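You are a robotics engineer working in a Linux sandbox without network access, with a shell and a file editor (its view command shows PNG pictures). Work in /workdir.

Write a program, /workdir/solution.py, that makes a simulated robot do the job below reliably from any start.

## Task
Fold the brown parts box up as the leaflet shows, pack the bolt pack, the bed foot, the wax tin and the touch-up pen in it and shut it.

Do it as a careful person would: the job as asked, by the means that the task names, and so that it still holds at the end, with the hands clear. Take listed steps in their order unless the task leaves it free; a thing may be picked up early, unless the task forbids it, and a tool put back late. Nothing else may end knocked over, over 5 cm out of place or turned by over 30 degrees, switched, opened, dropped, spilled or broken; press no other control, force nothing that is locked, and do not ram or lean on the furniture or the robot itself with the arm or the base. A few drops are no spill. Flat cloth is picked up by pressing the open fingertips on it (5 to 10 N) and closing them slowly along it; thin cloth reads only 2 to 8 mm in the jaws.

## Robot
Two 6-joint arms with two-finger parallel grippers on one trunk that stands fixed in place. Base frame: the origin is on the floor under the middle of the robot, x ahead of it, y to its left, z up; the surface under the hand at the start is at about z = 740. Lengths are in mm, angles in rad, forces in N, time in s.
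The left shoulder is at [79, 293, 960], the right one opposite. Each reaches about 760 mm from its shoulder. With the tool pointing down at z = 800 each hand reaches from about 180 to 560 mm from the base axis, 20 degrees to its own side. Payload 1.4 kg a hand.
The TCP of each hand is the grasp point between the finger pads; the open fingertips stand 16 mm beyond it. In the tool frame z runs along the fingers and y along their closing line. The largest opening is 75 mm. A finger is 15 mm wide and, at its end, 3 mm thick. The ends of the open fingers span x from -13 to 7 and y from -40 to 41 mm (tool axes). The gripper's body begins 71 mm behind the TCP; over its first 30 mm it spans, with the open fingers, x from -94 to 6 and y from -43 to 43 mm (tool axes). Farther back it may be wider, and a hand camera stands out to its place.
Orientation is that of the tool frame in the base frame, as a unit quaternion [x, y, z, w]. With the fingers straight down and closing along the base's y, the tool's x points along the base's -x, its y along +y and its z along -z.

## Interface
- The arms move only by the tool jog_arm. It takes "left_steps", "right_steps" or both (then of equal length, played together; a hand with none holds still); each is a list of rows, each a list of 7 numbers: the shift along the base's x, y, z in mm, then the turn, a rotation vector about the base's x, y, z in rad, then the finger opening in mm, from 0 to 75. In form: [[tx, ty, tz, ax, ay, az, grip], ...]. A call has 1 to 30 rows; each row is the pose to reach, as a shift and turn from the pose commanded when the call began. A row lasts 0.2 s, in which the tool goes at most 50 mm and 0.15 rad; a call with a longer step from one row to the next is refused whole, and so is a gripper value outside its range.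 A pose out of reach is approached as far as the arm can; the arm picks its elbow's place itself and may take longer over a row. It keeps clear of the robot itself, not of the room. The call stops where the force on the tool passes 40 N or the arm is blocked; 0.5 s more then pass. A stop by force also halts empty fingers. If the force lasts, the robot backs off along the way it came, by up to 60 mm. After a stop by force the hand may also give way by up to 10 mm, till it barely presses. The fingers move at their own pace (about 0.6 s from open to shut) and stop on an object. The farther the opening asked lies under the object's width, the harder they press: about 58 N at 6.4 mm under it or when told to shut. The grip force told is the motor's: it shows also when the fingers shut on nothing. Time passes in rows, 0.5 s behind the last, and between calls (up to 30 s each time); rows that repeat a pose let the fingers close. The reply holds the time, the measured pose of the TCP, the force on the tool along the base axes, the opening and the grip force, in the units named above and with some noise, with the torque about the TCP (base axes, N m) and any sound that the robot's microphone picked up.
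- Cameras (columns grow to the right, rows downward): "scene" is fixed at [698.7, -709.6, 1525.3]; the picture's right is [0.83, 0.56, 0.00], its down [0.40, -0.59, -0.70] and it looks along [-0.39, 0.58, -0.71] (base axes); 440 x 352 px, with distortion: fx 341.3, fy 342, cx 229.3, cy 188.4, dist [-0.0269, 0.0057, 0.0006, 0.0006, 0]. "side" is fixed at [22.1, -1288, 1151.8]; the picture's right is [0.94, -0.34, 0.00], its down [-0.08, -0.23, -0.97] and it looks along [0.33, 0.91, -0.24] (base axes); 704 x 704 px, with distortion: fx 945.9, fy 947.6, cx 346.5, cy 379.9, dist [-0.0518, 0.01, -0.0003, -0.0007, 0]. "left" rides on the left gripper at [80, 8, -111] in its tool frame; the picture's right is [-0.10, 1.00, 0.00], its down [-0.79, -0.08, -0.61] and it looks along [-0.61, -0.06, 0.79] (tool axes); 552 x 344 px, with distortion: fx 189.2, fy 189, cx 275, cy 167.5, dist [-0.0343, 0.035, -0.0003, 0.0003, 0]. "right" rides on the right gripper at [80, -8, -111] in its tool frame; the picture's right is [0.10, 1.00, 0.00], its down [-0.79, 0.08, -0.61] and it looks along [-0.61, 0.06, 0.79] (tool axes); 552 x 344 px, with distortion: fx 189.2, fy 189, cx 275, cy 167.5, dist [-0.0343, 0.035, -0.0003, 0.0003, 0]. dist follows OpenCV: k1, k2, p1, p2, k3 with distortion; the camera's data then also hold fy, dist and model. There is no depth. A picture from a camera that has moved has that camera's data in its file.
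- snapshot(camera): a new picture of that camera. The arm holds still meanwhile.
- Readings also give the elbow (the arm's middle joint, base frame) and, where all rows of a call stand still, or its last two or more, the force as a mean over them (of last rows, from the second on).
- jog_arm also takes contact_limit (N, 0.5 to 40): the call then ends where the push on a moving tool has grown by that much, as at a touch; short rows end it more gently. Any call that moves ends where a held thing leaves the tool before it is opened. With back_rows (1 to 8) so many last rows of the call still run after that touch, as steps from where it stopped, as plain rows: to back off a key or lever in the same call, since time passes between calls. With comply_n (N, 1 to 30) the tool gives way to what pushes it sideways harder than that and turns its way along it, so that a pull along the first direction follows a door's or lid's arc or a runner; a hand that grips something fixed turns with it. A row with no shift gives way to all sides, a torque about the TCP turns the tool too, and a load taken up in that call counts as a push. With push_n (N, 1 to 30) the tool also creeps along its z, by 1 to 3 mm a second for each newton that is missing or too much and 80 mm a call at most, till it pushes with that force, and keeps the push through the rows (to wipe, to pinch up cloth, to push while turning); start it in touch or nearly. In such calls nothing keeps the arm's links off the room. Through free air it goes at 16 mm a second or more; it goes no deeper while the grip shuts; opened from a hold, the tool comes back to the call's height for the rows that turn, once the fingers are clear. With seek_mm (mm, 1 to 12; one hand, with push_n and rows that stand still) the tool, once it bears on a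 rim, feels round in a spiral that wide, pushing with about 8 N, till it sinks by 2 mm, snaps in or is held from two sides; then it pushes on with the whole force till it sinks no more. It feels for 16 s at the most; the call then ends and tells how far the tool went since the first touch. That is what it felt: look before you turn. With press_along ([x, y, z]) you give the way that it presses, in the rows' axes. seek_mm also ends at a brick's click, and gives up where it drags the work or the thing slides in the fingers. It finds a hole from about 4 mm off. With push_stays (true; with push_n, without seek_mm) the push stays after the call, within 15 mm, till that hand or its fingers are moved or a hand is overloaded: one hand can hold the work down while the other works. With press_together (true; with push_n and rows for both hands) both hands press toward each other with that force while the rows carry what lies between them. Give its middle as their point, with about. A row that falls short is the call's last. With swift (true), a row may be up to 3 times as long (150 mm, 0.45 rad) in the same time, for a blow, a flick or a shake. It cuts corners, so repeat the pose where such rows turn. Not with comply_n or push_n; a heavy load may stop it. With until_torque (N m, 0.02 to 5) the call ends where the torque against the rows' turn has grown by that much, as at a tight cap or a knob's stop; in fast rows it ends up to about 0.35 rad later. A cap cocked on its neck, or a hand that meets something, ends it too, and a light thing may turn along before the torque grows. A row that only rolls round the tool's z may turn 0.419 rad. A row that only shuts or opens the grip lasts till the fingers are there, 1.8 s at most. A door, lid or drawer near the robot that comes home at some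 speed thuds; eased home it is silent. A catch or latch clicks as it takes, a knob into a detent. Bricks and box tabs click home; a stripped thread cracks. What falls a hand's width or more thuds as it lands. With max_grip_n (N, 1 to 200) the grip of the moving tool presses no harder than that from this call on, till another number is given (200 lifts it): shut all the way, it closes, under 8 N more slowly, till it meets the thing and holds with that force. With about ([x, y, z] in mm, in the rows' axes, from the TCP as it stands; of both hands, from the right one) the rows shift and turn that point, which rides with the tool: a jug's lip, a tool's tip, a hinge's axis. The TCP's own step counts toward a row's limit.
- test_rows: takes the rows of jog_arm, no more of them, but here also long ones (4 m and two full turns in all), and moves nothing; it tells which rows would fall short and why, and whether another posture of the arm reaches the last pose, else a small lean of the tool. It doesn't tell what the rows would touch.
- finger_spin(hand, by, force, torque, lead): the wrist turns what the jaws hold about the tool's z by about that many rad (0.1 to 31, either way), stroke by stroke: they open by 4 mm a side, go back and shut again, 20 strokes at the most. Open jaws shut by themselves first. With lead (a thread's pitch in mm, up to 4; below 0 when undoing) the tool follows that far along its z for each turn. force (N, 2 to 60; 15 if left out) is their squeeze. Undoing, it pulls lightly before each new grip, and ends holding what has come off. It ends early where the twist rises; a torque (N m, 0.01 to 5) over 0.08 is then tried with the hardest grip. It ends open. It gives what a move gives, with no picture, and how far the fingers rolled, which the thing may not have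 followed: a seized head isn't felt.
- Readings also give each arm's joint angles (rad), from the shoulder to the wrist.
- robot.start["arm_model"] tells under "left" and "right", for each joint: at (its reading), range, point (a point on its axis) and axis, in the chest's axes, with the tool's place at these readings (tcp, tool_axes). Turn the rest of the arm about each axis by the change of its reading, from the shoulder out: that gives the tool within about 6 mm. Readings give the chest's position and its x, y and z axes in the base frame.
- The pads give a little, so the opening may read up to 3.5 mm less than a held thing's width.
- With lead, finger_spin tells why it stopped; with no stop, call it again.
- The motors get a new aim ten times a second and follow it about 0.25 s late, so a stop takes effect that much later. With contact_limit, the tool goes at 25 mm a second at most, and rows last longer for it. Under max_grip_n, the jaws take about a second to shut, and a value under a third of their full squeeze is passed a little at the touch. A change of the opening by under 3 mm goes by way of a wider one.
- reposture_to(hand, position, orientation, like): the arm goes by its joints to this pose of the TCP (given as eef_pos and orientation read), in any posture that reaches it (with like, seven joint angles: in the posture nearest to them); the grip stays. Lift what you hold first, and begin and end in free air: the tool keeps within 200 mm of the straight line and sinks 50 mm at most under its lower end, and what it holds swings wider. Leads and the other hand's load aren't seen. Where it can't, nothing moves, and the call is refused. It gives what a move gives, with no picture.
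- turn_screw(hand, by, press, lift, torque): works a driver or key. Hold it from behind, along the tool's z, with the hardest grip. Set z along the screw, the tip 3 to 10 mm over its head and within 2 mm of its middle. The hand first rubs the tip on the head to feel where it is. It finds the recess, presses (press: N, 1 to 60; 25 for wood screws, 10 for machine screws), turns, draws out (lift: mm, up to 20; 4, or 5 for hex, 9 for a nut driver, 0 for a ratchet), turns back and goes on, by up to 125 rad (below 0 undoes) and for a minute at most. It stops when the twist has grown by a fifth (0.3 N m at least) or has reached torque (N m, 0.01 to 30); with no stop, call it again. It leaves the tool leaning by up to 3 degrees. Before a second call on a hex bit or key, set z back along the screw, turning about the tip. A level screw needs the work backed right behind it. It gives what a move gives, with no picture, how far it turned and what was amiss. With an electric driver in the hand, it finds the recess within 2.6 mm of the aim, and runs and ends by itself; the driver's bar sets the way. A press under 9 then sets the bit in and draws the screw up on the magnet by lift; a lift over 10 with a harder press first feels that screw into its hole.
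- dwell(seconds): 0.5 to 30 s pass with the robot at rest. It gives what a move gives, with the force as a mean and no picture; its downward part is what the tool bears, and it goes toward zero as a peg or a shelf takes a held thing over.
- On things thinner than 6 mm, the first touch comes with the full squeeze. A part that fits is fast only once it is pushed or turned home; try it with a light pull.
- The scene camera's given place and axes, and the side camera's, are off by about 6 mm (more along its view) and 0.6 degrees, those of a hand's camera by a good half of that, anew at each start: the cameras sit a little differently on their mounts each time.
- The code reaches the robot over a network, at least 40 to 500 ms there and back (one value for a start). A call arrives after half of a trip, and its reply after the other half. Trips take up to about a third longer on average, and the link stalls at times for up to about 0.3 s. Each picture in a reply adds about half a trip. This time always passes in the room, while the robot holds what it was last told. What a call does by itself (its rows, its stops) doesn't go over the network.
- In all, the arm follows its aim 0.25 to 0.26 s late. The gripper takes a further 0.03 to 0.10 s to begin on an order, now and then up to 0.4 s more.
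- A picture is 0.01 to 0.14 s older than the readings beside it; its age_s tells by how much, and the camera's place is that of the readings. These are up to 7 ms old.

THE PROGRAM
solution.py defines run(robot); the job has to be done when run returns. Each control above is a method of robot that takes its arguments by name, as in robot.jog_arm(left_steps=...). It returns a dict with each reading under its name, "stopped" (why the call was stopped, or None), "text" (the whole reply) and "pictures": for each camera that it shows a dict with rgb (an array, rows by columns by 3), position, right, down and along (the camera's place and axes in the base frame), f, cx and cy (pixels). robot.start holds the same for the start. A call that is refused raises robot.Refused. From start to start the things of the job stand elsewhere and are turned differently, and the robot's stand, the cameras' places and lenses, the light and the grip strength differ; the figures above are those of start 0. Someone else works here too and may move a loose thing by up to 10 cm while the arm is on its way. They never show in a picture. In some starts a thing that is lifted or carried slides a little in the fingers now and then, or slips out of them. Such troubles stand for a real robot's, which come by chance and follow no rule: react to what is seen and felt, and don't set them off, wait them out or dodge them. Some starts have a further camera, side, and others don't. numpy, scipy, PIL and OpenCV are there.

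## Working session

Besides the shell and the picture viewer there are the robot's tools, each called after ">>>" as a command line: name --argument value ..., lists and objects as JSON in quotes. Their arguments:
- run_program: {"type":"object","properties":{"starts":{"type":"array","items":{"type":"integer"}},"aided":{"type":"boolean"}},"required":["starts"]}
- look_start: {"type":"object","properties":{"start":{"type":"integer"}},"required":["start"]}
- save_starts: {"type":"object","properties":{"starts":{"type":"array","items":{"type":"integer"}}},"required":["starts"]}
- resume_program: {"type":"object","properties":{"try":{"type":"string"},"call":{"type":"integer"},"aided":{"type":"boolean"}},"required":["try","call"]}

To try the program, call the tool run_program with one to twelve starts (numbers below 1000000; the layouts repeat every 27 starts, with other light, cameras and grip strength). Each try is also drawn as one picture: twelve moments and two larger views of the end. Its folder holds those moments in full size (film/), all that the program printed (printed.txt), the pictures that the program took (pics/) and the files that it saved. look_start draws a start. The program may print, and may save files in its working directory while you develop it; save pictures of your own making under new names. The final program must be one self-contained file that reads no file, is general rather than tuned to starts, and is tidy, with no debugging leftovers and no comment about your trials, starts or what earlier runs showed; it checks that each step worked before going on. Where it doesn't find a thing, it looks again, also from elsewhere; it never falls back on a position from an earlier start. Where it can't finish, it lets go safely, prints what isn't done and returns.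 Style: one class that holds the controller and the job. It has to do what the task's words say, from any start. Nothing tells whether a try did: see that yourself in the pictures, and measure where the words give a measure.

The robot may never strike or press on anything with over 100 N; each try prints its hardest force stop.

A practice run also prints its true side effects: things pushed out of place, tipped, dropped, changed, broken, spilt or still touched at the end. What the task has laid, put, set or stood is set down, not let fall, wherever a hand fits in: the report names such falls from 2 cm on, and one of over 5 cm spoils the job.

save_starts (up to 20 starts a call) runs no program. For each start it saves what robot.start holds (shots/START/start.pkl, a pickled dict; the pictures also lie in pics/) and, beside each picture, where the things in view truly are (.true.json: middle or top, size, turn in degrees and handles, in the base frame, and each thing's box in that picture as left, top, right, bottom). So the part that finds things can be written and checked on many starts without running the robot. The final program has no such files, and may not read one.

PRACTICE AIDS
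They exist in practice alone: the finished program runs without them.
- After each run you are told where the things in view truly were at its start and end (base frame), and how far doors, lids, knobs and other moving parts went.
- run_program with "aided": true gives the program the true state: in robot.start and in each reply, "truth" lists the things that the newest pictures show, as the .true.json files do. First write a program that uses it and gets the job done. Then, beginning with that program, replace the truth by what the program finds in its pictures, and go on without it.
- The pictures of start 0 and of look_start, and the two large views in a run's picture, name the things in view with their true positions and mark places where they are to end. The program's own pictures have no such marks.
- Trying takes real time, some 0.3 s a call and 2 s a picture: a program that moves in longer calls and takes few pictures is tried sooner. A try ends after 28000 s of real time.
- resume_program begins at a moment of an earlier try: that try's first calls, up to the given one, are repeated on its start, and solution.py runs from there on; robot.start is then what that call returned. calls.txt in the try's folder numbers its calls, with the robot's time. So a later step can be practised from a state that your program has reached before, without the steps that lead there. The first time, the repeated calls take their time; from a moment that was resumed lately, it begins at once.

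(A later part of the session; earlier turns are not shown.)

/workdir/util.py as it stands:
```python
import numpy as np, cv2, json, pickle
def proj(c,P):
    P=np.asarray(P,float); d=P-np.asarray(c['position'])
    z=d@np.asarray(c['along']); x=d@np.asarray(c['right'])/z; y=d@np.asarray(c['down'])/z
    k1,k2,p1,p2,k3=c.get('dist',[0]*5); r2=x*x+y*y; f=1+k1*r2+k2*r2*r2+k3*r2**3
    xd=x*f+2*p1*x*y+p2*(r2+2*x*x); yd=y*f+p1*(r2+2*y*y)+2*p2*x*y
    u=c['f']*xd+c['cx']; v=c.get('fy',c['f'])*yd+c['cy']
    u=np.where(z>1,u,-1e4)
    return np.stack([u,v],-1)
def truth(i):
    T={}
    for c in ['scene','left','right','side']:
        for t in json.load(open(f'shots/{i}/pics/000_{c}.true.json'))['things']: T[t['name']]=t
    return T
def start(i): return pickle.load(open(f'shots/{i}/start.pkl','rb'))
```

View /workdir/v/a.png

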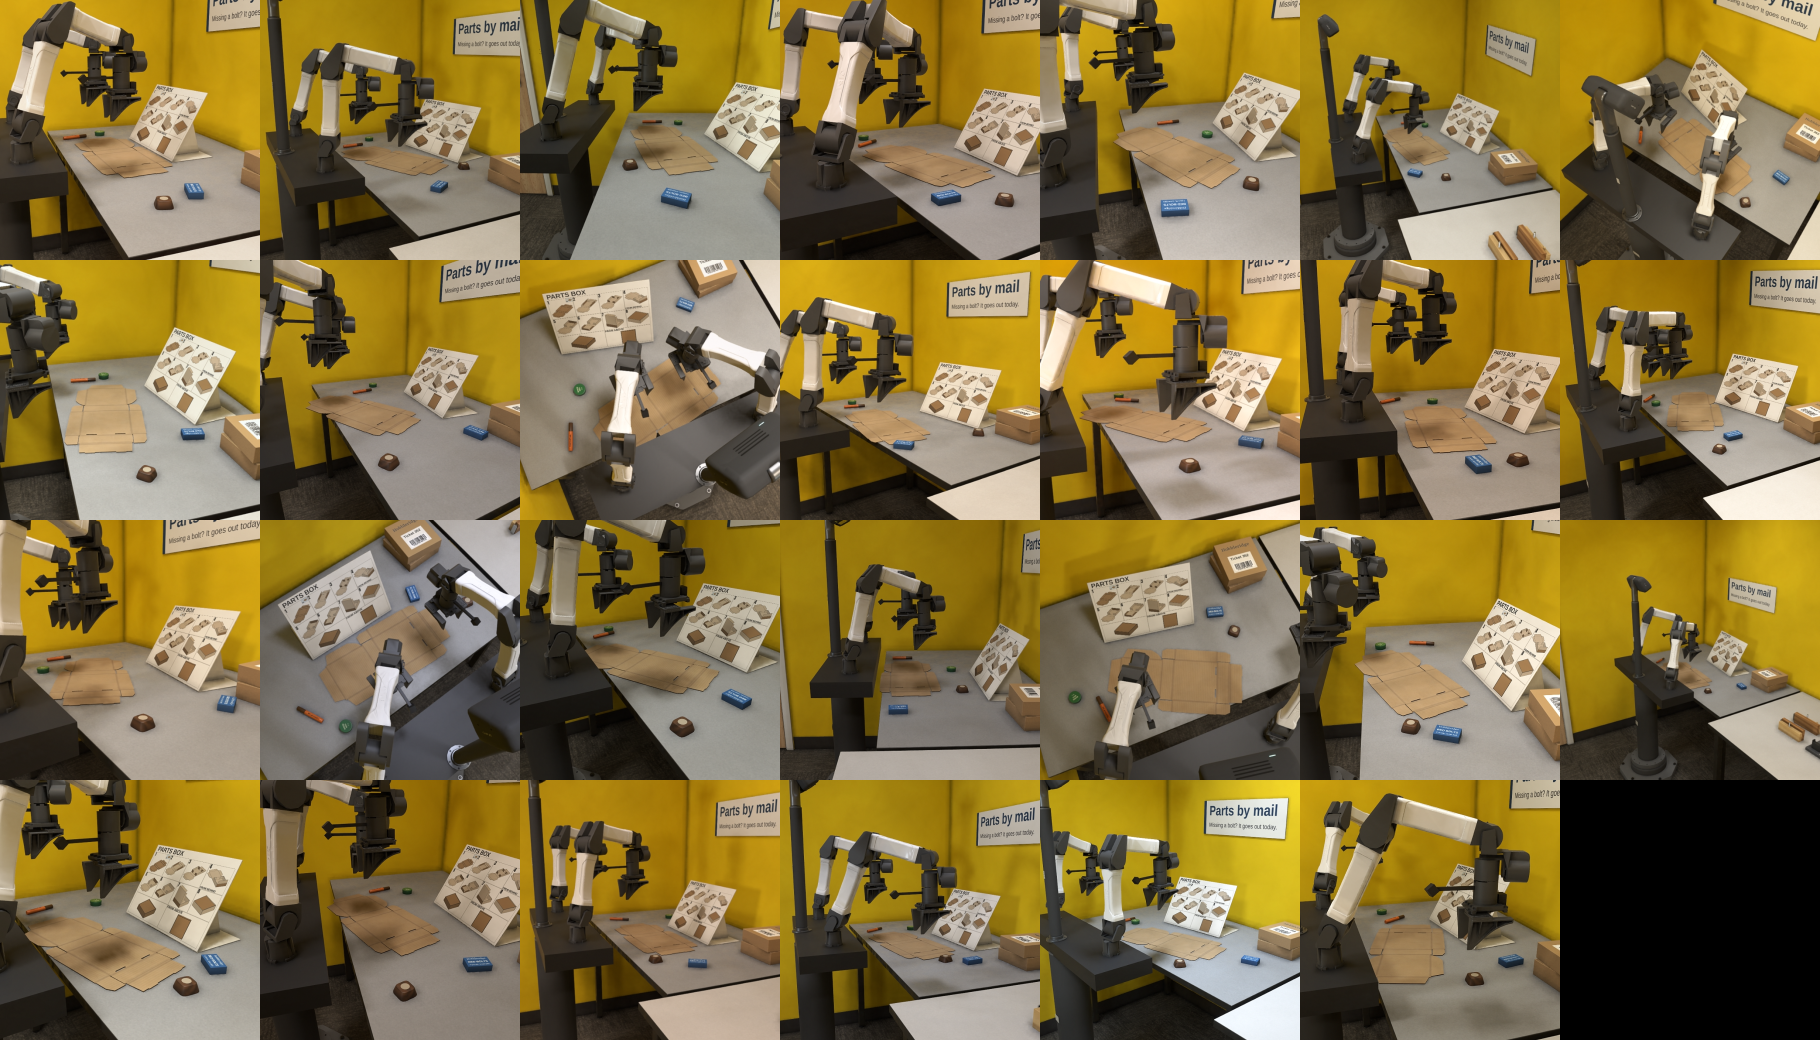

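```bash
cd /workdir; python3 -c "
from util import *
im=cv2.imread('shots/15/pics/000_side.png')
src=np.float32([[50,205],[283,80],[345,240],[140,370]])
src=np.float32([[48,212],[280,84],[338,243],[138,378]])
dst=np.float32([[50,50],[1250,50],[1250,950],[50,950]])
cv2.imwrite('v/a.png',cv2.warpPerspective(im,cv2.getPerspectiveTransform(src,dst),(1300,1000),flags=cv2.INTER_CUBIC))
# box frame coordinates of all
import collections
acc=collections.defaultdict(list)
for i in range(27):
    T=truth(i); b=T['brown parts box']; c=np.array(b['centre'])
    f=T.get('brown parts box lid flap'); 
    if not f: continue
    d=np.array(f['centre'])-c; ey=d/np.linalg.norm(d); ex=np.array([ey[1],-ey[0],0])
    for n,t in T.items():
        if 'pivot' in t:
            for k in ('centre','pivot'): 
                p=np.array(t[k])-c; acc[n[16:],k].append([p@ex,p@ey])
            if 'handles' in t: p=np.array(t['handles'][0])-c; acc[n[16:],'h'].append([p@ex,p@ey])
            p=np.array(t['axis']); acc[n[16:],'ax'].append([p@ex,p@ey])
for k in sorted(acc): print(k,np.round(np.mean(acc[k],0),1),np.round(np.std(acc[k],0),1),len(acc[k]))
out=[]
for i,cam in [(0,'left'),(0,'right'),(9,'left'),(9,'right')]:
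    T=truth(i); b=T['brown parts box']; c=np.array(b['centre']);f=T.get('brown parts box lid flap'); d=np.array(f['centre'])-c; ey=d/np.linalg.norm(d); ex=np.array([ey[1],-ey[0],0])
    s=start(i); p=s['pictures'][cam]
    X,Y=np.meshgrid(np.arange(-170,170,.75),np.arange(-240,400,.75),indexing='ij')
    P=c+X[...,None]*ex+Y[...,None]*ey; P[...,2]=743
    uv=proj(p,P).astype(np.float32)
    out.append(cv2.remap(p['rgb'][...,::-1],uv[...,0],uv[...,1],cv2.INTER_CUBIC))
cv2.imwrite('v/b.png',np.vstack([np.hstack(out[:2]),np.hstack(out[2:])]))
"
```

```text
('back wall', 'ax') [ 1. -0.] [0. 0.] 19
('back wall', 'centre') [-1.000e-01  1.223e+02] [0.4 0.3] 19
('back wall', 'pivot') [ 0.  96.7] [0.4 0.4] 19
('front wall', 'ax') [-1.  0.] [0. 0.] 11
('front wall', 'centre') [  -0.3 -122.1] [0.4 0.4] 11
('front wall', 'pivot') [ -0.2 -96.5] [0.3 0.3] 11
('inner wall', 'ax') [-1.  0.] [0. 0.] 10
('inner wall', 'centre') [   0.  -179.5] [0.5 0.4] 10
('inner wall', 'h') [   0.2 -196.6] [0.7 0.4] 10
('inner wall', 'pivot') [ 1.000e-01 -1.543e+02] [0.5 0.3] 10
('left back ear', 'ax') [ 1. -0.] [0. 0.] 19
('left back ear', 'centre') [-117.1  121.8] [0.4 0.4] 19
('left back ear', 'h') [-106.8  143.6] [0.3 0.4] 19
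('left back ear', 'pivot') [-117.8   93.3] [0.3 0.4] 19
('left front ear', 'ax') [-1.  0.] [0. 0.] 17
('left front ear', 'centre') [-117.  -122.5] [0.5 0.5] 17
('left front ear', 'h') [-106.8 -145.2] [0.7 0.3] 17
('left front ear', 'pivot') [-117.8  -93.2] [0.6 0.4] 17
('left lid wing', 'ax') [0. 1.] [0. 0.] 18
('left lid wing', 'centre') [-107.2  242.7] [0.4 0.3] 18
('left lid wing', 'h') [-122.1  254.4] [0.3 0.4] 18
('left lid wing', 'pivot') [-87.  239.3] [0.3 0.4] 18
('left side', 'ax') [0. 1.] [0. 0.] 18
('left side', 'centre') [-1.173e+02 -1.000e-01] [0.5 0.3] 18
('left side', 'pivot') [-91.5   0.1] [0.4 0.4] 18
('lid', 'ax') [ 1. -0.] [0. 0.] 17
('lid', 'centre') [  0.  239.2] [0.3 0.4] 17
('lid', 'pivot') [1.000e-01 1.476e+02] [0.3 0.4] 17
('lid flap', 'ax') [ 1. -0.] [0. 0.] 20
('lid flap', 'centre') [  0.  351.7] [0.  0.4] 20
('lid flap', 'h') [1.000e-01 3.656e+02] [0.4 0.4] 20
('lid flap', 'pivot') [2.000e-01 3.307e+02] [0.3 0.4] 20
('right back ear', 'ax') [1. 0.] [0. 0.] 7
('right back ear', 'centre') [116.9 121.4] [0.3 0.3] 7
('right back ear', 'h') [112.8 143.5] [0.3 0.2] 7
('right back ear', 'pivot') [117.8  93. ] [0.1 0.3] 7
('right front ear', 'ax') [-1.  0.] [0. 0.] 6
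('right front ear', 'centre') [ 116.8 -122.6] [0.2 0.5] 6
('right front ear', 'h') [ 112.4 -145.2] [0.4 0.4] 6
('right front ear', 'pivot') [117.5 -93.2] [0.2 0.4] 6
('right lid wing', 'ax') [ 0. -1.] [0. 0.] 13
('right lid wing', 'centre') [107.3 242.5] [0.4 0.3] 13
('right lid wing', 'h') [122.1 254.3] [0.3 0.4] 13
('right lid wing', 'pivot') [ 87.1 239. ] [0.3 0.4] 13
('right side', 'ax') [ 0. -1.] [0. 0.] 9
('right side', 'centre') [117.3  -0.3] [0.4 0.3] 9
('right side', 'pivot') [91.4  0. ] [0.3 0.3] 9
('wall top', 'ax') [-1.  0.] [0. 0.] 13
('wall top', 'centre') [-1.000e-01 -1.512e+02] [0.5 0.3] 13
('wall top', 'pivot') [  -0.  -147.4] [0.5 0.5] 13Traceback (most recent call last):
  File "<string>", line 25, in <module>
    T=truth(i); b=T['brown parts box']; c=np.array(b['centre']);f=T.get('brown parts box lid flap'); d=np.array(f['centre'])-c; ey=d/np.linalg.norm(d); ex=np.array([ey[1],-ey[0],0])
                                                                                                                ~^^^^^^^^^^
TypeError: 'NoneType' object is not subscriptable
```

View /workdir/v/a.png

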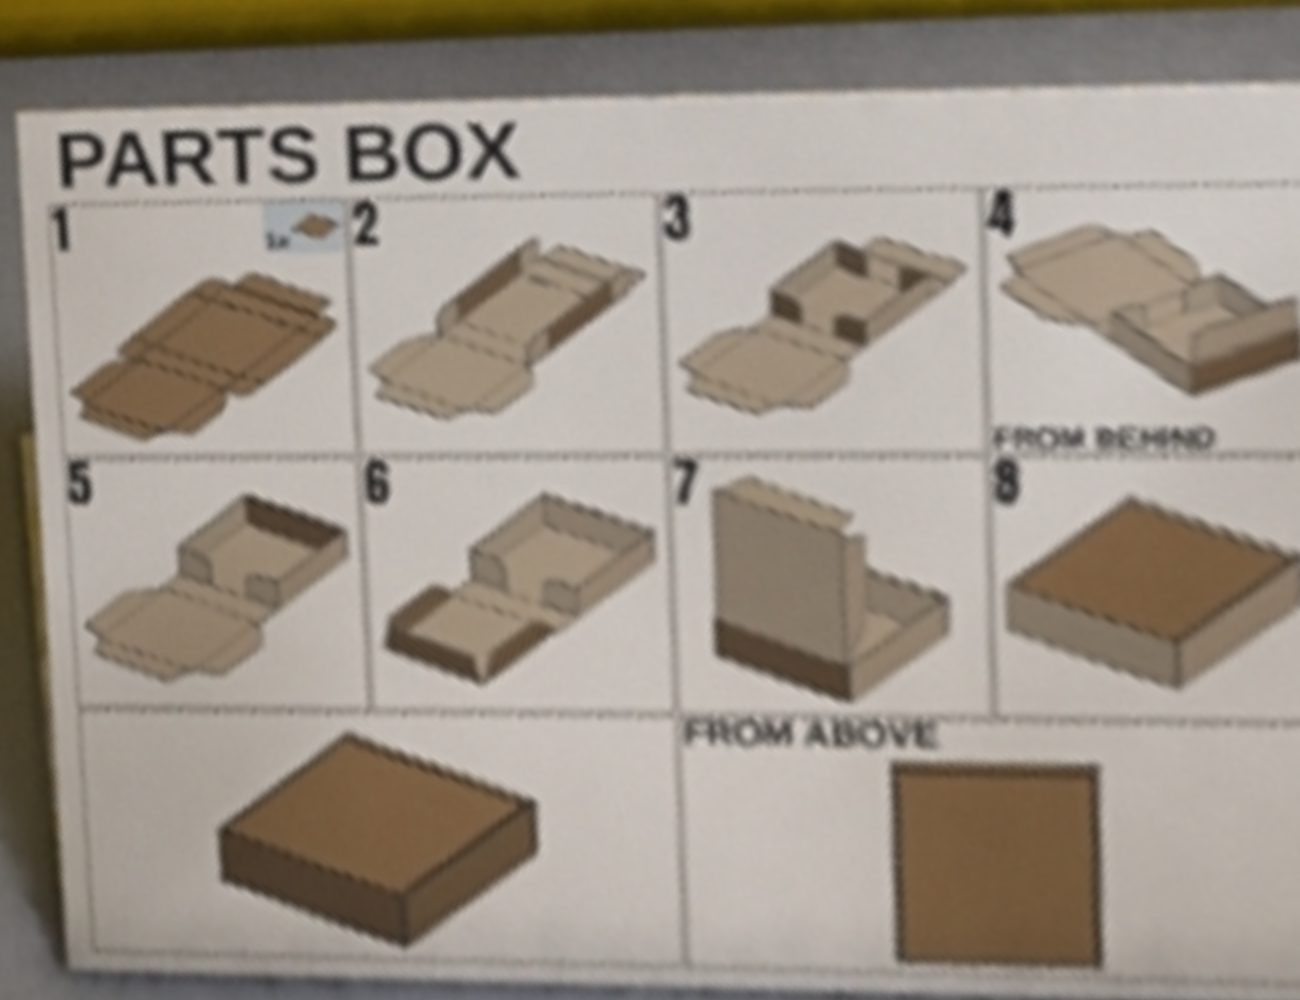

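View /workdir/v/b.png

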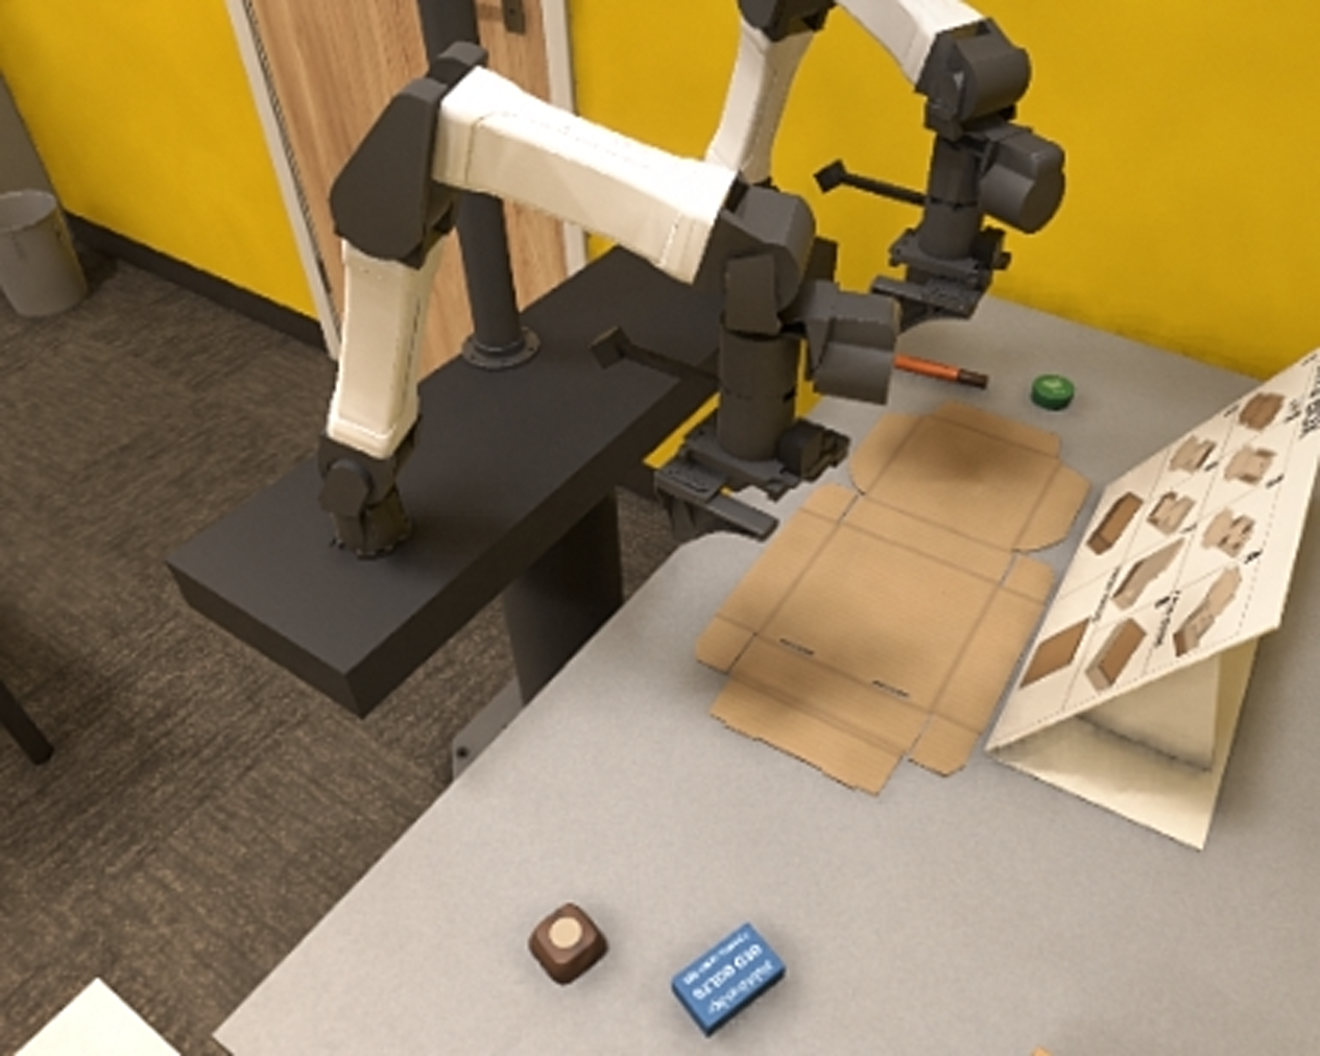

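```bash
cd /workdir; cat >> util.py <<'E'
def boxframe(T):
    b=T['brown parts box']; c=np.array(b['centre'],float)
    ref={'lid flap':(0,351.7),'lid':(0,239.2),'inner wall':(0,-179.5),'wall top':(0,-151.2),'front wall':(0,-122.1),'back wall':(0,122.3),'left side':(-117.3,0),'right side':(117.3,0),'left lid wing':(-107.2,242.6),'right lid wing':(107.2,242.6),'left front ear':(-117,-122.5),'right front ear':(117,-122.5),'left back ear':(-117,121.7),'right back ear':(117,121.7)}
    A=[(0,0)];B=[c[:2]]
    for n,p in ref.items():
        if 'brown parts box '+n in T: A.append(p);B.append(T['brown parts box '+n]['centre'][:2])
    A=np.array(A,float);B=np.array(B,float);a=A-A.mean(0);bb=B-B.mean(0)
    th=np.arctan2((a[:,0]*bb[:,1]-a[:,1]*bb[:,0]).sum(),(a*bb).sum())
    R=np.array([[np.cos(th),-np.sin(th),0],[np.sin(th),np.cos(th),0],[0,0,1]])
    o=np.r_[B.mean(0)-R[:2,:2]@A.mean(0),740]
    return o,R
E
python3 -c "
from util import *
out=[]
for i,cam in [(18,'side'),(9,'left'),(9,'right'),(17,'left')]:
    o,R=boxframe(truth(i))
    s=start(i); p=s['pictures'][cam]
    X,Y=np.meshgrid(np.arange(-170,170,.75),np.arange(-240,400,.75),indexing='ij')
    P=o+X[...,None]*R[:,0]+Y[...,None]*R[:,1]; P[...,2]=743
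    uv=proj(p,P).astype(np.float32)
    out.append(cv2.remap(p['rgb'][...,::-1],uv[...,0],uv[...,1],cv2.INTER_CUBIC))
cv2.imwrite('v/b.png',np.vstack([np.hstack(out[:2]),np.hstack(out[2:])]))
"
```

```text
(no output)
```

View /workdir/v/b.png

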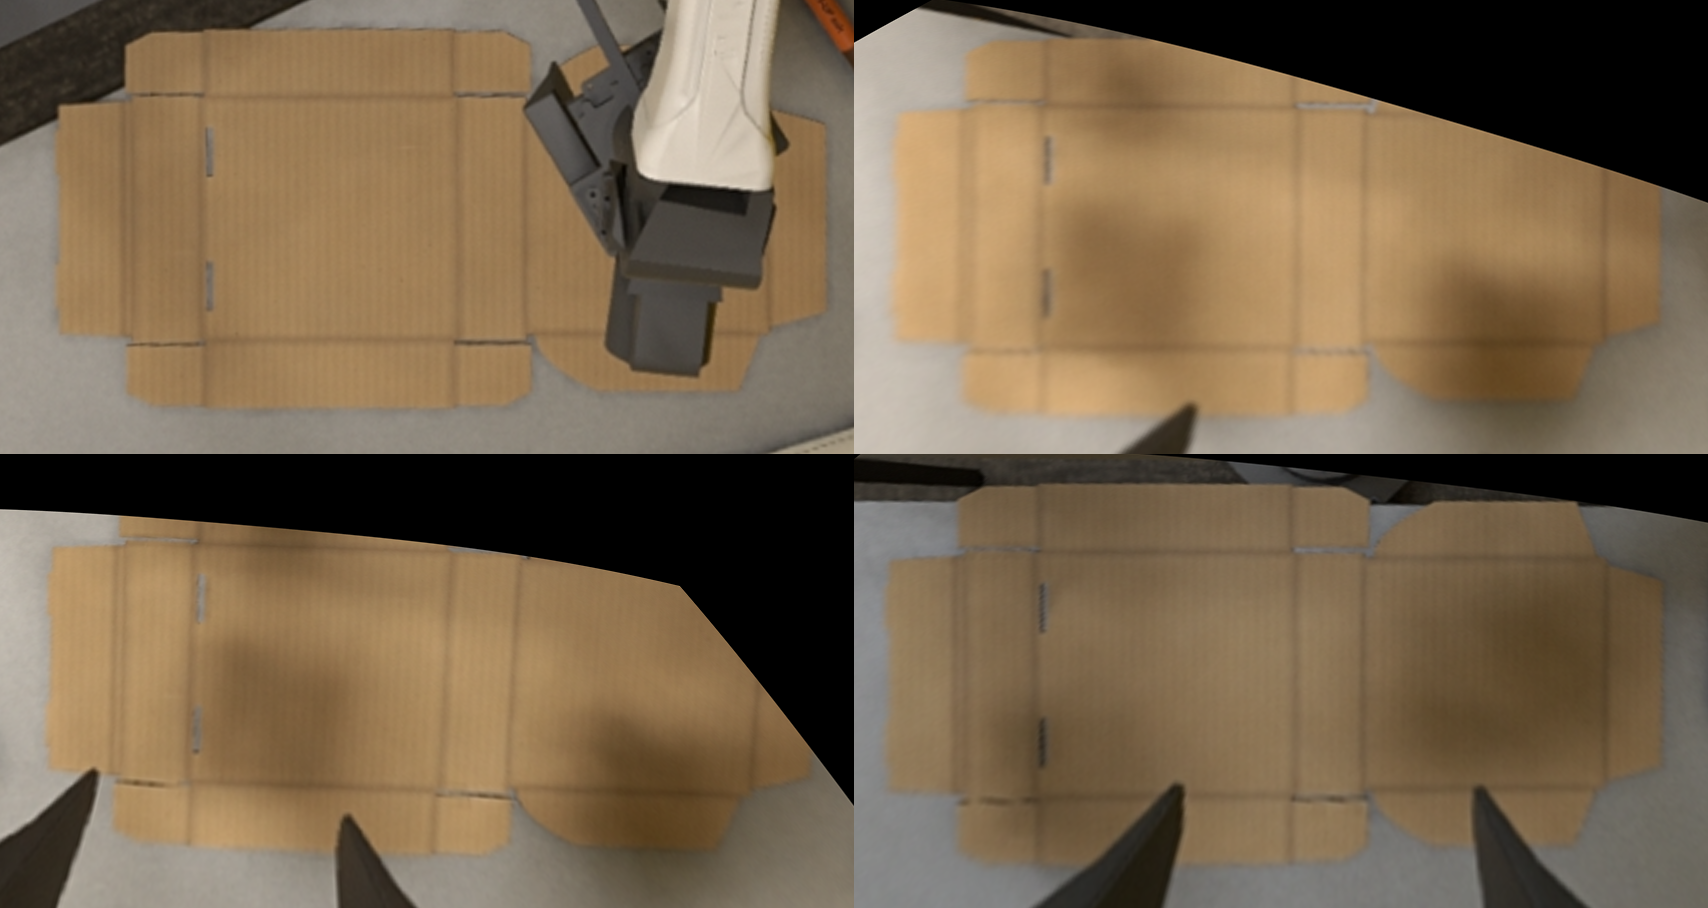

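```bash
cd /workdir; cat > solution.py <<'E'
import numpy as np, time, pickle
def run(robot):
    def show(tag,r):
        print(tag,r['time_s'],r['stopped'],list(r.get('pictures',{})),'R',r['right_eef_pos'],r['right_orientation'],r['right_wrist_force'],r['right_opening'],'truth' in r and len(r['truth']), round(time.time()-t0,1))
    t0=time.time()
    print([m for m in dir(robot) if not m.startswith('_')])
    r=robot.start; show('start',r); print(r.get('truth'))
    r=robot.jog_arm(right_steps=[[20*i,5*i,-20*i,0,0,0,0] for i in range(1,9)]); show('mv',r); print(r['text']); print(list(r))
    r=robot.dwell(seconds=1); show('dwell',r); print(r['text'])
    r=robot.snapshot(camera='right'); show('snap',r); print(r['text'])
    r=robot.test_rows(right_steps=[[300,0,0,0,0,0,0]]); print(r)
    r=robot.test_rows(right_steps=[[-100,560,100,0,0,0,0]]); print(r)
    r=robot.jog_arm(right_steps=[[0,0,-20*i,0,0,0,0] for i in range(1,4)]); show('mv',r)
    r=robot.jog_arm(right_steps=[[0,0,-3*i,0,0,0,0] for i in range(1,20)],contact_limit=6); show('touch',r); print(r['text'])
    for k in range(6):
        r=robot.jog_arm(right_steps=[[0,0,-3,0,0,0,0]]); show('press',r)
    r=robot.snapshot(camera='right');r=robot.snapshot(camera='side')
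    for k in range(12):
        r=robot.jog_arm(right_steps=[[0,0,3,0,0,0,0]]); show('up',r)
    for k in range(6):
        r=robot.jog_arm(right_steps=[[2,2,0,0,0,0,0]]); show('xy+',r)
    for k in range(6):
        r=robot.jog_arm(right_steps=[[-2,-2,0,0,0,0,0]]); show('xy-',r)
E
```

```text
(no output)
```

>>> run_program --starts '[4]' --aided true

```text
start 4: the program crashed; ended at 5 s after 3 calls; force stops 0; side effects: none; picture: runs/003_start4/film.png
truly, at the start (base frame, mm): brown parts box middle [484.0, -69.0, 741.0], turned 28.0 degrees; bolt pack middle [361.0, -354.0, 751.0], turned 169.0 degrees; brown parts box inside top [483.0, -68.0, 743.0], turned 28.0 degrees; bed foot middle [636.0, -308.0, 751.0], turned 143.0 degrees; wax tin middle [659.0, 95.0, 750.0], turned 94.0 degrees; touch-up pen middle [525.0, 301.0, 749.0], turned 93.0 degrees; brown parts box left side middle [380.0, -124.0, 741.0], turned to 0.0 degrees (shut 90.0, open 0.0); brown parts box lid flap middle [319.0, 241.0, 741.0], turned to 0.0 degrees (shut 90.0, open 0.0); brown parts box left back ear middle [323.0, -17.0, 741.0], turned to 0.0 degrees (shut 90.0, open 0.0); brown parts box left front ear middle [438.0, -232.0, 741.0], turned to -0.0 degrees (shut 90.0, open 0.0); brown parts box back wall middle [426.0, 39.0, 741.0], turned to -0.0 degrees (shut 90.0, open 0.0); brown parts box front wall middle [541.0, -178.0, 741.0], turned to -0.0 degrees (shut 90.0, open 0.0); brown parts box left lid wing middle [275.0, 95.0, 741.0], turned to 0.0 degrees (shut 90.0, open 0.0); brown parts box wall top middle [554.0, -203.0, 741.0], turned to -0.0 degrees (shut 90.0, open 0.0); brown parts box right lid wing middle [465.0, 195.0, 741.0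], turned to 0.0 degrees (shut 90.0, open 0.0); brown parts box lid middle [372.0, 142.0, 741.0], turned to -0.0 degrees (shut 90.0, open 0.0)
truly, at the end (base frame, mm): brown parts box middle [484.0, -69.0, 741.0], turned 28.0 degrees; bolt pack middle [361.0, -354.0, 751.0], turned 169.0 degrees; brown parts box inside top [483.0, -68.0, 743.0], turned 28.0 degrees; bed foot middle [636.0, -308.0, 751.0], turned 143.0 degrees; wax tin middle [659.0, 95.0, 750.0], turned 94.0 degrees; touch-up pen middle [525.0, 301.0, 749.0], turned 93.0 degrees; brown parts box left side middle [380.0, -124.0, 741.0], turned to 0.0 degrees (shut 90.0, open 0.0); brown parts box left front ear middle [438.0, -232.0, 741.0], turned to -0.0 degrees (shut 90.0, open 0.0); brown parts box front wall middle [541.0, -178.0, 741.0], turned to -0.0 degrees (shut 90.0, open 0.0); brown parts box wall top middle [554.0, -203.0, 741.0], turned to -0.0 degrees (shut 90.0, open 0.0); brown parts box inner wall middle [568.0, -228.0, 741.0], turned to 0.0 degrees (shut 90.0, open 0.0); brown parts box left back ear middle [323.0, -17.0, 741.0], turned to 0.0 degrees (shut 90.0, open 0.0); brown parts box back wall middle [426.0, 39.0, 741.0], turned to -0.0 degrees (shut 90.0, open 0.0); brown parts box right side middle [587.0, -15.0, 741.0], turned to 0.0 degrees (shut 90.0, open 0.0); brown parts box right front ear middle [644.0, -123.0, 741.0], turned to -0.0 degrees (shut 90.0, open 0.0); brown parts box right back ear middle [530.0, 93.0, 741.0], turned to 0.0 degrees (shut 90.0, open 0.0)
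truly, parts that move: brown parts box left side turns from 90 (shut) to 0 (open) degrees: 0 at the start, 0 to 0 on the way, 0 at the end; brown parts box lid flap turns from 90 (shut) to 0 (open) degrees: 0 at the start, 0 to 0 on the way, 0 at the end; brown parts box left back ear turns from 90 (shut) to 0 (open) degrees: 0 at the start, 0 to 0 on the way, 0 at the end; brown parts box left front ear turns from 90 (shut) to 0 (open) degrees: -0 at the start, -0 to -0 on the way, -0 at the end; brown parts box back wall turns from 90 (shut) to 0 (open) degrees: -0 at the start, -0 to -0 on the way, -0 at the end; brown parts box front wall turns from 90 (shut) to 0 (open) degrees: -0 at the start, -0 to -0 on the way, -0 at the end; brown parts box left lid wing turns from 90 (shut) to 0 (open) degrees: 0 at the start, 0 to 0 on the way, 0 at the end; brown parts box wall top turns from 90 (shut) to 0 (open) degrees: -0 at the start, -0 to -0 on the way, -0 at the end
 [440.6, -136.5, 841.9]
right_orientation: [0.003, 1.0, 0.001, -0.001]
right_wrist_force: [-8.0, -2.6, -0.8]
right_wrist_torque: [-0.05, 0.02, -0.05]
right_opening: 0.1
right_grip_force: 42.4
right_joint angles: [0.367, 0.805, 0.0, 1.25, 1.087, 1.567, 0.37]
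right_elbow: [254.7, -224.5, 1140.3]
right joints allow a turn about the tool's z of: [1.745, -2.443]
chest position: [-0.1, -0.0, 960.0]
chest axes: [[1.0, 0.0, 0.0], [0.0, 1.0, 0.0], [0.0, 0.0, 1.0]]
['stopped', 'text', 'time_s', 'left_eef_pos', 'left_orientation', 'left_wrist_force', 'left_wrist_torque', 'left_opening', 'left_grip_force', 'left_joint angles', 'left_elbow', 'right_eef_pos', 'right_orientation', 'right_wrist_force', 'right_wrist_torque', 'right_opening', 'right_grip_force', 'right_joint angles', 'right_elbow', "right joints allow a turn about the tool's z of", 'chest position', 'chest axes', 'truth', 'pictures']
dwell 4.1 None [] R [440.8, -136.6, 842.1] [0.003, 1.0, 0.002, -0.001] [-2.5, -0.8, 0.9] 0.1 16 1.6
time_s: 4.1
left_eef_pos: [281.2, 435.5, 979.3]
left_orientation: [-0.001, 1.0, 0.007, 0.001]
left_wrist_force: [0.5, 0.0, 0.1]
left_mean force: [-0.08, 0.0, -0.12]
left_wrist_torque: [-0.01, 0.01, 0.01]
left_opening: 75.0
left_grip_force: 0.1
left_joint angles: [-0.466, 0.089, 0.0, 1.735, 1.309, 1.583, -0.464]
left_elbow: [97.7, 318.9, 1222.1]
right_eef_pos: [440.8, -136.6, 842.1]
right_orientation: [0.003, 1.0, 0.002, -0.001]
right_wrist_force: [-2.5, -0.8, 0.9]
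right_mean force: [-3.63, -0.88, -0.1]
right_wrist_torque: [-0.02, 0.03, -0.08]
right_opening: 0.1
right_grip_force: 42.8
right_joint angles: [0.365, 0.805, 0.0, 1.25, 1.087, 1.567, 0.37]
right_elbow: [254.7, -224.5, 1140.3]
chest position: [-0.1, -0.0, 960.0]
chest axes: [[1.0, 0.0, 0.0], [0.0, 1.0, 0.0], [0.0, 0.0, 1.0]]
Traceback (most recent call last):
  File "solution.py", line 10, in run
    r=robot.snapshot(camera='right'); show('snap',r); print(r['text'])
                                      ~~~~^^^^^^^^^^
  File "solution.py", line 4, in show
    print(tag,r['time_s'],r['stopped'],list(r.get('pictures',{})),'R',r['right_eef_pos'],r['right_orientation'],r['right_wrist_force'],r['right_opening'],'truth' in r and len(r['truth']), round(time.time()-t0,1))
              ~^^^^^^^^^^
KeyError: 'time_s'
```

```bash
cd /workdir; head -c 1200 runs/003_start4/printed.txt; echo; grep -a "^mv" runs/003_start4/printed.txt; ls -R runs/003_start4; cat runs/003_start4/calls.txt | cut -c1-200; sed -i "s/show('snap',r); print(r\['text'\])/print(list(r),r['text'])/; s/; print(r.get('truth'))//; s/show('mv',r); print(r\['text'\]); print(list(r))/show('mv',r)/; s/show('dwell',r); print(r\['text'\])/show('dwell',r)/" solution.py
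```

```text
['Refused', 'start']
start 0.0 None ['scene', 'right', 'left', 'side'] R [282.9, -177.5, 1001.6] [0.001, 1.0, 0.002, 0.0] [0.6, -0.8, -0.4] 74.9 16 0.0
[{'name': 'brown parts box', 'centre': [484.0, -69.0, 741.0], 'size': [183.0, 193.0, 3.0], 'yaw': 28.0, 'tilt': 0, 'foot_top_z': [740.0, 743.0]}, {'name': 'bolt pack', 'centre': [361.0, -354.0, 751.0], 'size': [75.0, 45.0, 22.0], 'yaw': 169.0, 'tilt': 0, 'foot_top_z': [740.0, 762.0]}, {'name': 'brown parts box inside', 'top': [483.0, -68.0, 743.0], 'size': [156.0, 156.0], 'yaw': 28.0}, {'name': 'bed foot', 'centre': [636.0, -308.0, 751.0], 'size': [52.0, 52.0, 23.0], 'yaw': 143.0, 'tilt': 0, 'foot_top_z': [740.0, 763.0]}, {'name': 'wax tin', 'centre': [659.0, 95.0, 750.0], 'size': [52.0, 52.0, 20.0], 'yaw': 94.0, 'tilt': 0, 'foot_top_z': [740.0, 760.0]}, {'name': 'touch-up pen', 'centre': [525.0, 301.0, 749.0], 'size': [18.0, 17.0, 120.0], 'yaw': 93.0, 'tilt': 90, 'foot_top_z': [740.0, 757.0]}, {'name': 'brown parts box left side', 'centre': [380.0, -124.0, 741.0], 'moves': 'turns', 'axis': [-0.47, 0.88, 0.0], 'pivot': [403.0, -112.0, 741.0], 'now': 0.0, 'shut_open': [90.0, 0.0]}, {'name': 'brown parts box lid flap', 'centre': [319.
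mv 2.3 None [] R [440.6, -136.5, 841.9] [0.003, 1.0, 0.001, -0.001] [-8.0, -2.6, -0.8] 0.1 16 1.0
runs/003_start4:
calls.txt
film
film.png
pics
printed.txt
solution.py

runs/003_start4/film:
00_0s.png
01_0s.png
02_0s.png
03_0s.png
04_0s.png
05_0s.png
06_5s.png
07_5s.png
08_5s.png
09_5s.png
10_5s.png
11_5s.png

runs/003_start4/pics:
000_left.json
000_left.png
000_right.json
000_right.png
000_scene.json
000_scene.png
000_side.json
000_side.png
003_right.json
003_right.png
1 2.3 s jog_arm
2 4.1 s dwell
3 4.4 s snapshot
```

>>> run_program --starts '[4]' --aided true

```text
start 4: the program ran to its end; ended at 40 s after 39 calls; force stops 0; side effects: none; picture: runs/004_start4/film.png
truly, at the start (base frame, mm): brown parts box middle [484.0, -69.0, 741.0], turned 28.0 degrees; bolt pack middle [361.0, -354.0, 751.0], turned 169.0 degrees; brown parts box inside top [483.0, -68.0, 743.0], turned 28.0 degrees; bed foot middle [636.0, -308.0, 751.0], turned 143.0 degrees; wax tin middle [659.0, 95.0, 750.0], turned 94.0 degrees; touch-up pen middle [525.0, 301.0, 749.0], turned 93.0 degrees; brown parts box left side middle [380.0, -124.0, 741.0], turned to 0.0 degrees (shut 90.0, open 0.0); brown parts box lid flap middle [319.0, 241.0, 741.0], turned to 0.0 degrees (shut 90.0, open 0.0); brown parts box left back ear middle [323.0, -17.0, 741.0], turned to 0.0 degrees (shut 90.0, open 0.0); brown parts box left front ear middle [438.0, -232.0, 741.0], turned to -0.0 degrees (shut 90.0, open 0.0); brown parts box back wall middle [426.0, 39.0, 741.0], turned to -0.0 degrees (shut 90.0, open 0.0); brown parts box front wall middle [541.0, -178.0, 741.0], turned to -0.0 degrees (shut 90.0, open 0.0); brown parts box left lid wing middle [275.0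, 95.0, 741.0], turned to 0.0 degrees (shut 90.0, open 0.0); brown parts box wall top middle [554.0, -203.0, 741.0], turned to -0.0 degrees (shut 90.0, open 0.0); brown parts box right lid wing middle [465.0, 195.0, 741.0], turned to 0.0 degrees (shut 90.0, open 0.0); brown parts box lid middle [372.0, 142.0, 741.0], turned to -0.0 degrees (shut 90.0, open 0.0)
truly, at the end (base frame, mm): brown parts box middle [484.0, -69.0, 741.0], turned 28.0 degrees; bolt pack middle [361.0, -354.0, 751.0], turned 169.0 degrees; brown parts box inside top [483.0, -68.0, 743.0], turned 28.0 degrees; bed foot middle [636.0, -308.0, 751.0], turned 143.0 degrees; wax tin middle [659.0, 95.0, 750.0], turned 94.0 degrees; touch-up pen middle [525.0, 301.0, 749.0], turned 93.0 degrees; brown parts box left side middle [380.0, -124.0, 741.0], turned to 0.0 degrees (shut 90.0, open 0.0); brown parts box left front ear middle [438.0, -232.0, 741.0], turned to -0.0 degrees (shut 90.0, open 0.0); brown parts box front wall middle [541.0, -178.0, 741.0], turned to -0.0 degrees (shut 90.0, open 0.0); brown parts box wall top middle [554.0, -203.0, 741.0], turned to -0.0 degrees (shut 90.0, open 0.0); brown parts box inner wall middle [568.0, -228.0, 741.0], turned to 0.0 degrees (shut 90.0, open 0.0); brown parts box left back ear middle [323.0, -17.0, 741.0], turned to 0.0 degrees (shut 90.0, open 0.0); brown parts box back wall middle [426.0, 39.0, 741.0], turned to -0.0 degrees (shut 90.0, open 0.0); brown parts box right side middle [587.0, -15.0, 741.0], turned to 0.0 degrees (shut 90.0, open 0.0); brown parts box right front ear middle [644.0, -123.0, 741.0], turned to -0.0 degrees (shut 90.0, open 0.0); brown parts box right back ear middle [530.0, 93.0, 741.0], turned to 0.0 degrees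 (shut 90.0, open 0.0)
truly, parts that move: brown parts box left side turns from 90 (shut) to 0 (open) degrees: 0 at the start, 0 to 0 on the way, 0 at the end; brown parts box lid flap turns from 90 (shut) to 0 (open) degrees: 0 at the start, 0 to 0 on the way, 0 at the end; brown parts box left back ear turns from 90 (shut) to 0 (open) degrees: 0 at the start, 0 to 0 on the way, 0 at the end; brown parts box left front ear turns from 90 (shut) to 0 (open) degrees: -0 at the start, -0 to -0 on the way, -0 at the end; brown parts box back wall turns from 90 (shut) to 0 (open) degrees: -0 at the start, -0 to -0 on the way, -0 at the end; brown parts box front wall turns from 90 (shut) to 0 (open) degrees: -0 at the start, -0 to -0 on the way, -0 at the end; brown parts box left lid wing turns from 90 (shut) to 0 (open) degrees: 0 at the start, 0 to 0 on the way, 0 at the end; brown parts box wall top turns from 90 (shut) to 0 (open) degrees: -0 at the start, -0 to -0 on the way, -0 at the end
0.002, 1.0, 0.004, 0.004] [0.3, 0.2, 1.6] 0.1 16 6.6
press 14.6 None [] R [442.6, -136.2, 762.4] [0.002, 1.0, 0.003, 0.002] [-2.1, -1.9, 0.0] 0.1 16 7.1
up 16.6 None [] R [442.6, -136.3, 762.7] [0.002, 1.0, 0.003, 0.002] [0.9, -0.3, 0.2] 0.1 16 9.3
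up 17.6 None [] R [441.3, -136.8, 763.0] [0.002, 1.0, 0.002, -0.001] [-5.4, -1.0, -0.2] 0.1 16 9.7
up 18.6 None [] R [441.4, -136.9, 764.6] [0.002, 1.0, 0.001, -0.001] [2.7, 1.4, -0.9] 0.1 16 10.1
up 19.6 None [] R [440.0, -137.2, 767.5] [0.002, 1.0, 0.0, -0.003] [0.7, -0.4, -0.4] 0.1 16 10.6
up 20.6 None [] R [440.2, -137.4, 771.6] [0.002, 1.0, 0.001, -0.003] [-0.8, -1.1, -0.8] 0.1 16 11.0
up 21.6 None [] R [440.3, -137.1, 773.5] [0.002, 1.0, 0.001, -0.003] [-0.3, 0.4, -1.1] 0.1 16 11.6
up 22.6 None [] R [440.8, -136.7, 777.0] [0.002, 1.0, 0.001, -0.003] [-0.2, -1.0, -1.5] 0.1 16 12.0
up 23.6 None [] R [440.6, -137.4, 779.3] [0.003, 1.0, 0.0, -0.003] [1.2, 1.0, -0.6] 0.1 16 12.4
up 24.7 None [] R [440.3, -137.1, 782.0] [0.002, 1.0, 0.0, -0.003] [0.2, 1.5, -0.6] 0.1 16 12.9
up 25.7 None [] R [440.1, -137.1, 785.6] [0.002, 1.0, 0.0, -0.003] [-2.6, -1.0, -1.8] 0.1 16 13.3
up 26.7 None [] R [441.6, -137.4, 789.7] [0.002, 1.0, 0.001, -0.003] [-1.0, 0.2, -0.9] 0.1 16 14.0
up 27.7 None [] R [441.9, -137.2, 792.3] [0.002, 1.0, 0.0, -0.004] [-0.9, -0.3, -0.8] 0.1 16 14.4
xy+ 28.7 None [] R [443.4, -135.9, 794.0] [0.001, 1.0, 0.001, -0.002] [-5.8, -2.5, -0.7] 0.1 16 14.8
xy+ 29.8 None [] R [447.9, -133.5, 798.1] [0.0, 1.0, 0.004, 0.003] [-3.2, -0.9, 0.6] 0.1 16 15.3
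xy+ 30.8 None [] R [449.2, -132.3, 797.4] [0.0, 1.0, 0.003, 0.003] [-3.3, -1.9, 0.6] 0.1 16 15.7
xy+ 31.8 None [] R [451.9, -131.2, 796.7] [-0.001, 1.0, 0.003, 0.003] [-3.1, -1.7, -0.3] 0.1 16 16.3
xy+ 32.8 None [] R [454.3, -129.0, 797.3] [0.0, 1.0, 0.003, 0.004] [-3.4, -1.2, 0.6] 0.1 16 16.7
xy+ 33.8 None [] R [456.2, -127.1, 796.4] [0.0, 1.0, 0.003, 0.003] [-2.8, -1.5, 0.1] 0.1 16 17.2
xy- 34.8 None [] R [453.9, -128.2, 793.7] [0.0, 1.0, 0.002, 0.0] [4.0, 1.3, 0.4] 0.1 16 17.7
xy- 35.8 None [] R [450.6, -129.8, 792.5] [0.0, 1.0, 0.001, -0.004] [3.3, 1.6, -0.2] 0.1 16 18.1
xy- 36.8 None [] R [448.7, -131.4, 792.7] [0.001, 1.0, 0.001, -0.004] [2.8, 0.7, 0.0] 0.1 16 18.8
xy- 37.9 None [] R [447.2, -133.2, 793.8] [0.001, 1.0, 0.001, -0.003] [4.4, 1.6, -0.3] 0.1 16 19.2
xy- 38.9 None [] R [444.5, -135.0, 793.6] [0.0, 1.0, 0.001, -0.003] [3.6, 2.2, -0.3] 0.1 16 19.6
xy- 39.9 None [] R [442.5, -136.9, 793.9] [0.0, 1.0, 0.001, -0.002] [4.1, 1.3, -0.8] 0.1 16 20.1
```

```bash
cd /workdir; head -n 48 runs/004_start4/printed.txt | grep -av "^left_\|^chest" | cut -c1-700
```

```text
['Refused', 'start']
start 0.0 None ['scene', 'right', 'left', 'side'] R [282.9, -177.5, 1001.6] [0.001, 1.0, 0.002, 0.0] [0.6, -0.8, -0.4] 74.9 16 0.0
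mv 2.3 None [] R [440.6, -136.5, 841.9] [0.003, 1.0, 0.001, -0.001] [-8.0, -2.6, -0.8] 0.1 16 1.0
dwell 4.1 None [] R [440.8, -136.6, 842.1] [0.003, 1.0, 0.002, -0.001] [-2.5, -0.8, 0.9] 0.1 16 1.6
['stopped', 'text', 'taken', 'truth', 'pictures'] taken
{'stopped': None, 'text': 'right hand would fall short: row 1 (row 1: joint 4 at its end (1 is at the shoulder); short by 231.0 mm and 0.0 rad; no clear posture reaches the last pose from here)', 'right hand would fall short': 'row 1 (row 1: joint 4 at its end (1 is at the shoulder); short by 231.0 mm and 0.0 rad; no clear posture reaches the last pose from here)', 'truth': [{'name': 'brown parts box', 'centre': [484.0, -69.0, 741.0], 'size': [183.0, 193.0, 3.0], 'yaw': 28.0, 'tilt': 0, 'foot_top_z': [740.0, 743.0]}, {'name': 'bolt pack', 'centre': [361.0, -354.0, 751.0], 'size': [75.0, 45.0, 22.0], 'yaw': 169.0, 'tilt': 0, 'foot_top_z': [740.0, 762.0]}, {'name': 'brown parts box inside', 't
{'stopped': None, 'text': 'right hand would fall short: row 1 (row 1: joint 4 at its end (1 is at the shoulder); short by 409.0 mm and 0.0 rad; no clear posture reaches the last pose from here)', 'right hand would fall short': 'row 1 (row 1: joint 4 at its end (1 is at the shoulder); short by 409.0 mm and 0.0 rad; no clear posture reaches the last pose from here)', 'truth': [{'name': 'brown parts box', 'centre': [484.0, -69.0, 741.0], 'size': [183.0, 193.0, 3.0], 'yaw': 28.0, 'tilt': 0, 'foot_top_z': [740.0, 743.0]}, {'name': 'bolt pack', 'centre': [361.0, -354.0, 751.0], 'size': [75.0, 45.0, 22.0], 'yaw': 169.0, 'tilt': 0, 'foot_top_z': [740.0, 762.0]}, {'name': 'brown parts box inside', 't
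mv 6.6 None [] R [444.7, -135.3, 784.9] [0.003, 1.0, 0.003, 0.004] [-0.7, 0.2, 0.9] 0.1 16 3.5
touch 8.3 stopped in row 5 (right hand): the force on the tool changed by as much as was asked; the commanded pose now lies on the row's line, as far along as the tool got [] R [442.2, -136.0, 776.0] [0.002, 1.0, 0.002, 0.0] [-0.9, -0.8, -0.3] 0.1 16 4.3
time_s: 8.3
right_eef_pos: [442.2, -136.0, 776.0]
right_orientation: [0.002, 1.0, 0.002, 0.0]
right_wrist_force: [-0.9, -0.8, -0.3]
right_wrist_torque: [-0.01, -0.01, -0.01]
right_opening: 0.1
right_grip_force: 42.3
right_joint angles: [0.367, 0.906, 0.0, 1.34, 0.894, 1.567, 0.37]
right_elbow: [275.5, -218.2, 1123.8]
right joints allow a turn about the tool's z of: [1.745, -2.443]
stopped in row 5 (right hand): the force on the tool changed by as much as was asked; the commanded pose now lies on the row's line, as far along as the tool got
press 9.3 None [] R [443.0, -136.2, 774.9] [0.003, 1.0, 0.002, 0.002] [1.5, 1.3, 1.6] 0.1 16 4.7
press 10.3 None [] R [443.4, -135.8, 774.5] [0.003, 1.0, 0.003, 0.003] [-0.1, 1.6, 0.8] 0.1 16 5.1
press 11.4 None [] R [442.9, -135.7, 772.5] [0.002, 1.0, 0.004, 0.004] [1.7, 1.1, 0.7] 0.1 16 5.8
press 12.4 None [] R [443.2, -136.2, 770.0] [0.002, 1.0, 0.004, 0.004] [0.1, 0.4, 0.8] 0.1 16 6.2
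press 13.6 None [] R [443.3, -136.0, 766.8] [0.002, 1.0, 0.004, 0.004] [0.3, 0.2, 1.6] 0.1 16 6.6
press 14.6 None [] R [442.6, -136.2, 762.4] [0.002, 1.0, 0.003, 0.002] [-2.1, -1.9, 0.0] 0.1 16 7.1
up 16.6 None [] R [442.6, -136.3, 762.7] [0.002, 1.0, 0.003, 0.002] [0.9, -0.3, 0.2] 0.1 16 9.3
up 17.6 None [] R [441.3, -136.8, 763.0] [0.002, 1.0, 0.002, -0.001] [-5.4, -1.0, -0.2] 0.1 16 9.7
up 18.6 None [] R [441.4, -136.9, 764.6] [0.002, 1.0, 0.001, -0.001] [2.7, 1.4, -0.9] 0.1 16 10.1
up 19.6 None [] R [440.0, -137.2, 767.5] [0.002, 1.0, 0.0, -0.003] [0.7, -0.4, -0.4] 0.1 16 10.6
up 20.6 None [] R [440.2, -137.4, 771.6] [0.002, 1.0, 0.001, -0.003] [-0.8, -1.1, -0.8] 0.1 16 11.0
up 21.6 None [] R [440.3, -137.1, 773.5] [0.002, 1.0, 0.001, -0.003] [-0.3, 0.4, -1.1] 0.1 16 11.6
up 22.6 None [] R [440.8, -136.7, 777.0] [0.002, 1.0, 0.001, -0.003] [-0.2, -1.0, -1.5] 0.1 16 12.0
up 23.6 None [] R [440.6, -137.4, 779.3] [0.003, 1.0, 0.0, -0.003] [1.2, 1.0, -0.6] 0.1 16 12.4
up 24.7 None [] R [440.3, -137.1, 782.0] [0.002, 1.0, 0.0, -0.003] [0.2, 1.5, -0.6] 0.1 16 12.9
up 25.7 None [] R [440.1, -137.1, 785.6] [0.002, 1.0, 0.0, -0.003] [-2.6, -1.0, -1.8] 0.1 16 13.3
up 26.7 None [] R [441.6, -137.4, 789.7] [0.002, 1.0, 0.001, -0.003] [-1.0, 0.2, -0.9] 0.1 16 14.0
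up 27.7 None [] R [441.9, -137.2, 792.3] [0.002, 1.0, 0.0, -0.004] [-0.9, -0.3, -0.8] 0.1 16 14.4
```

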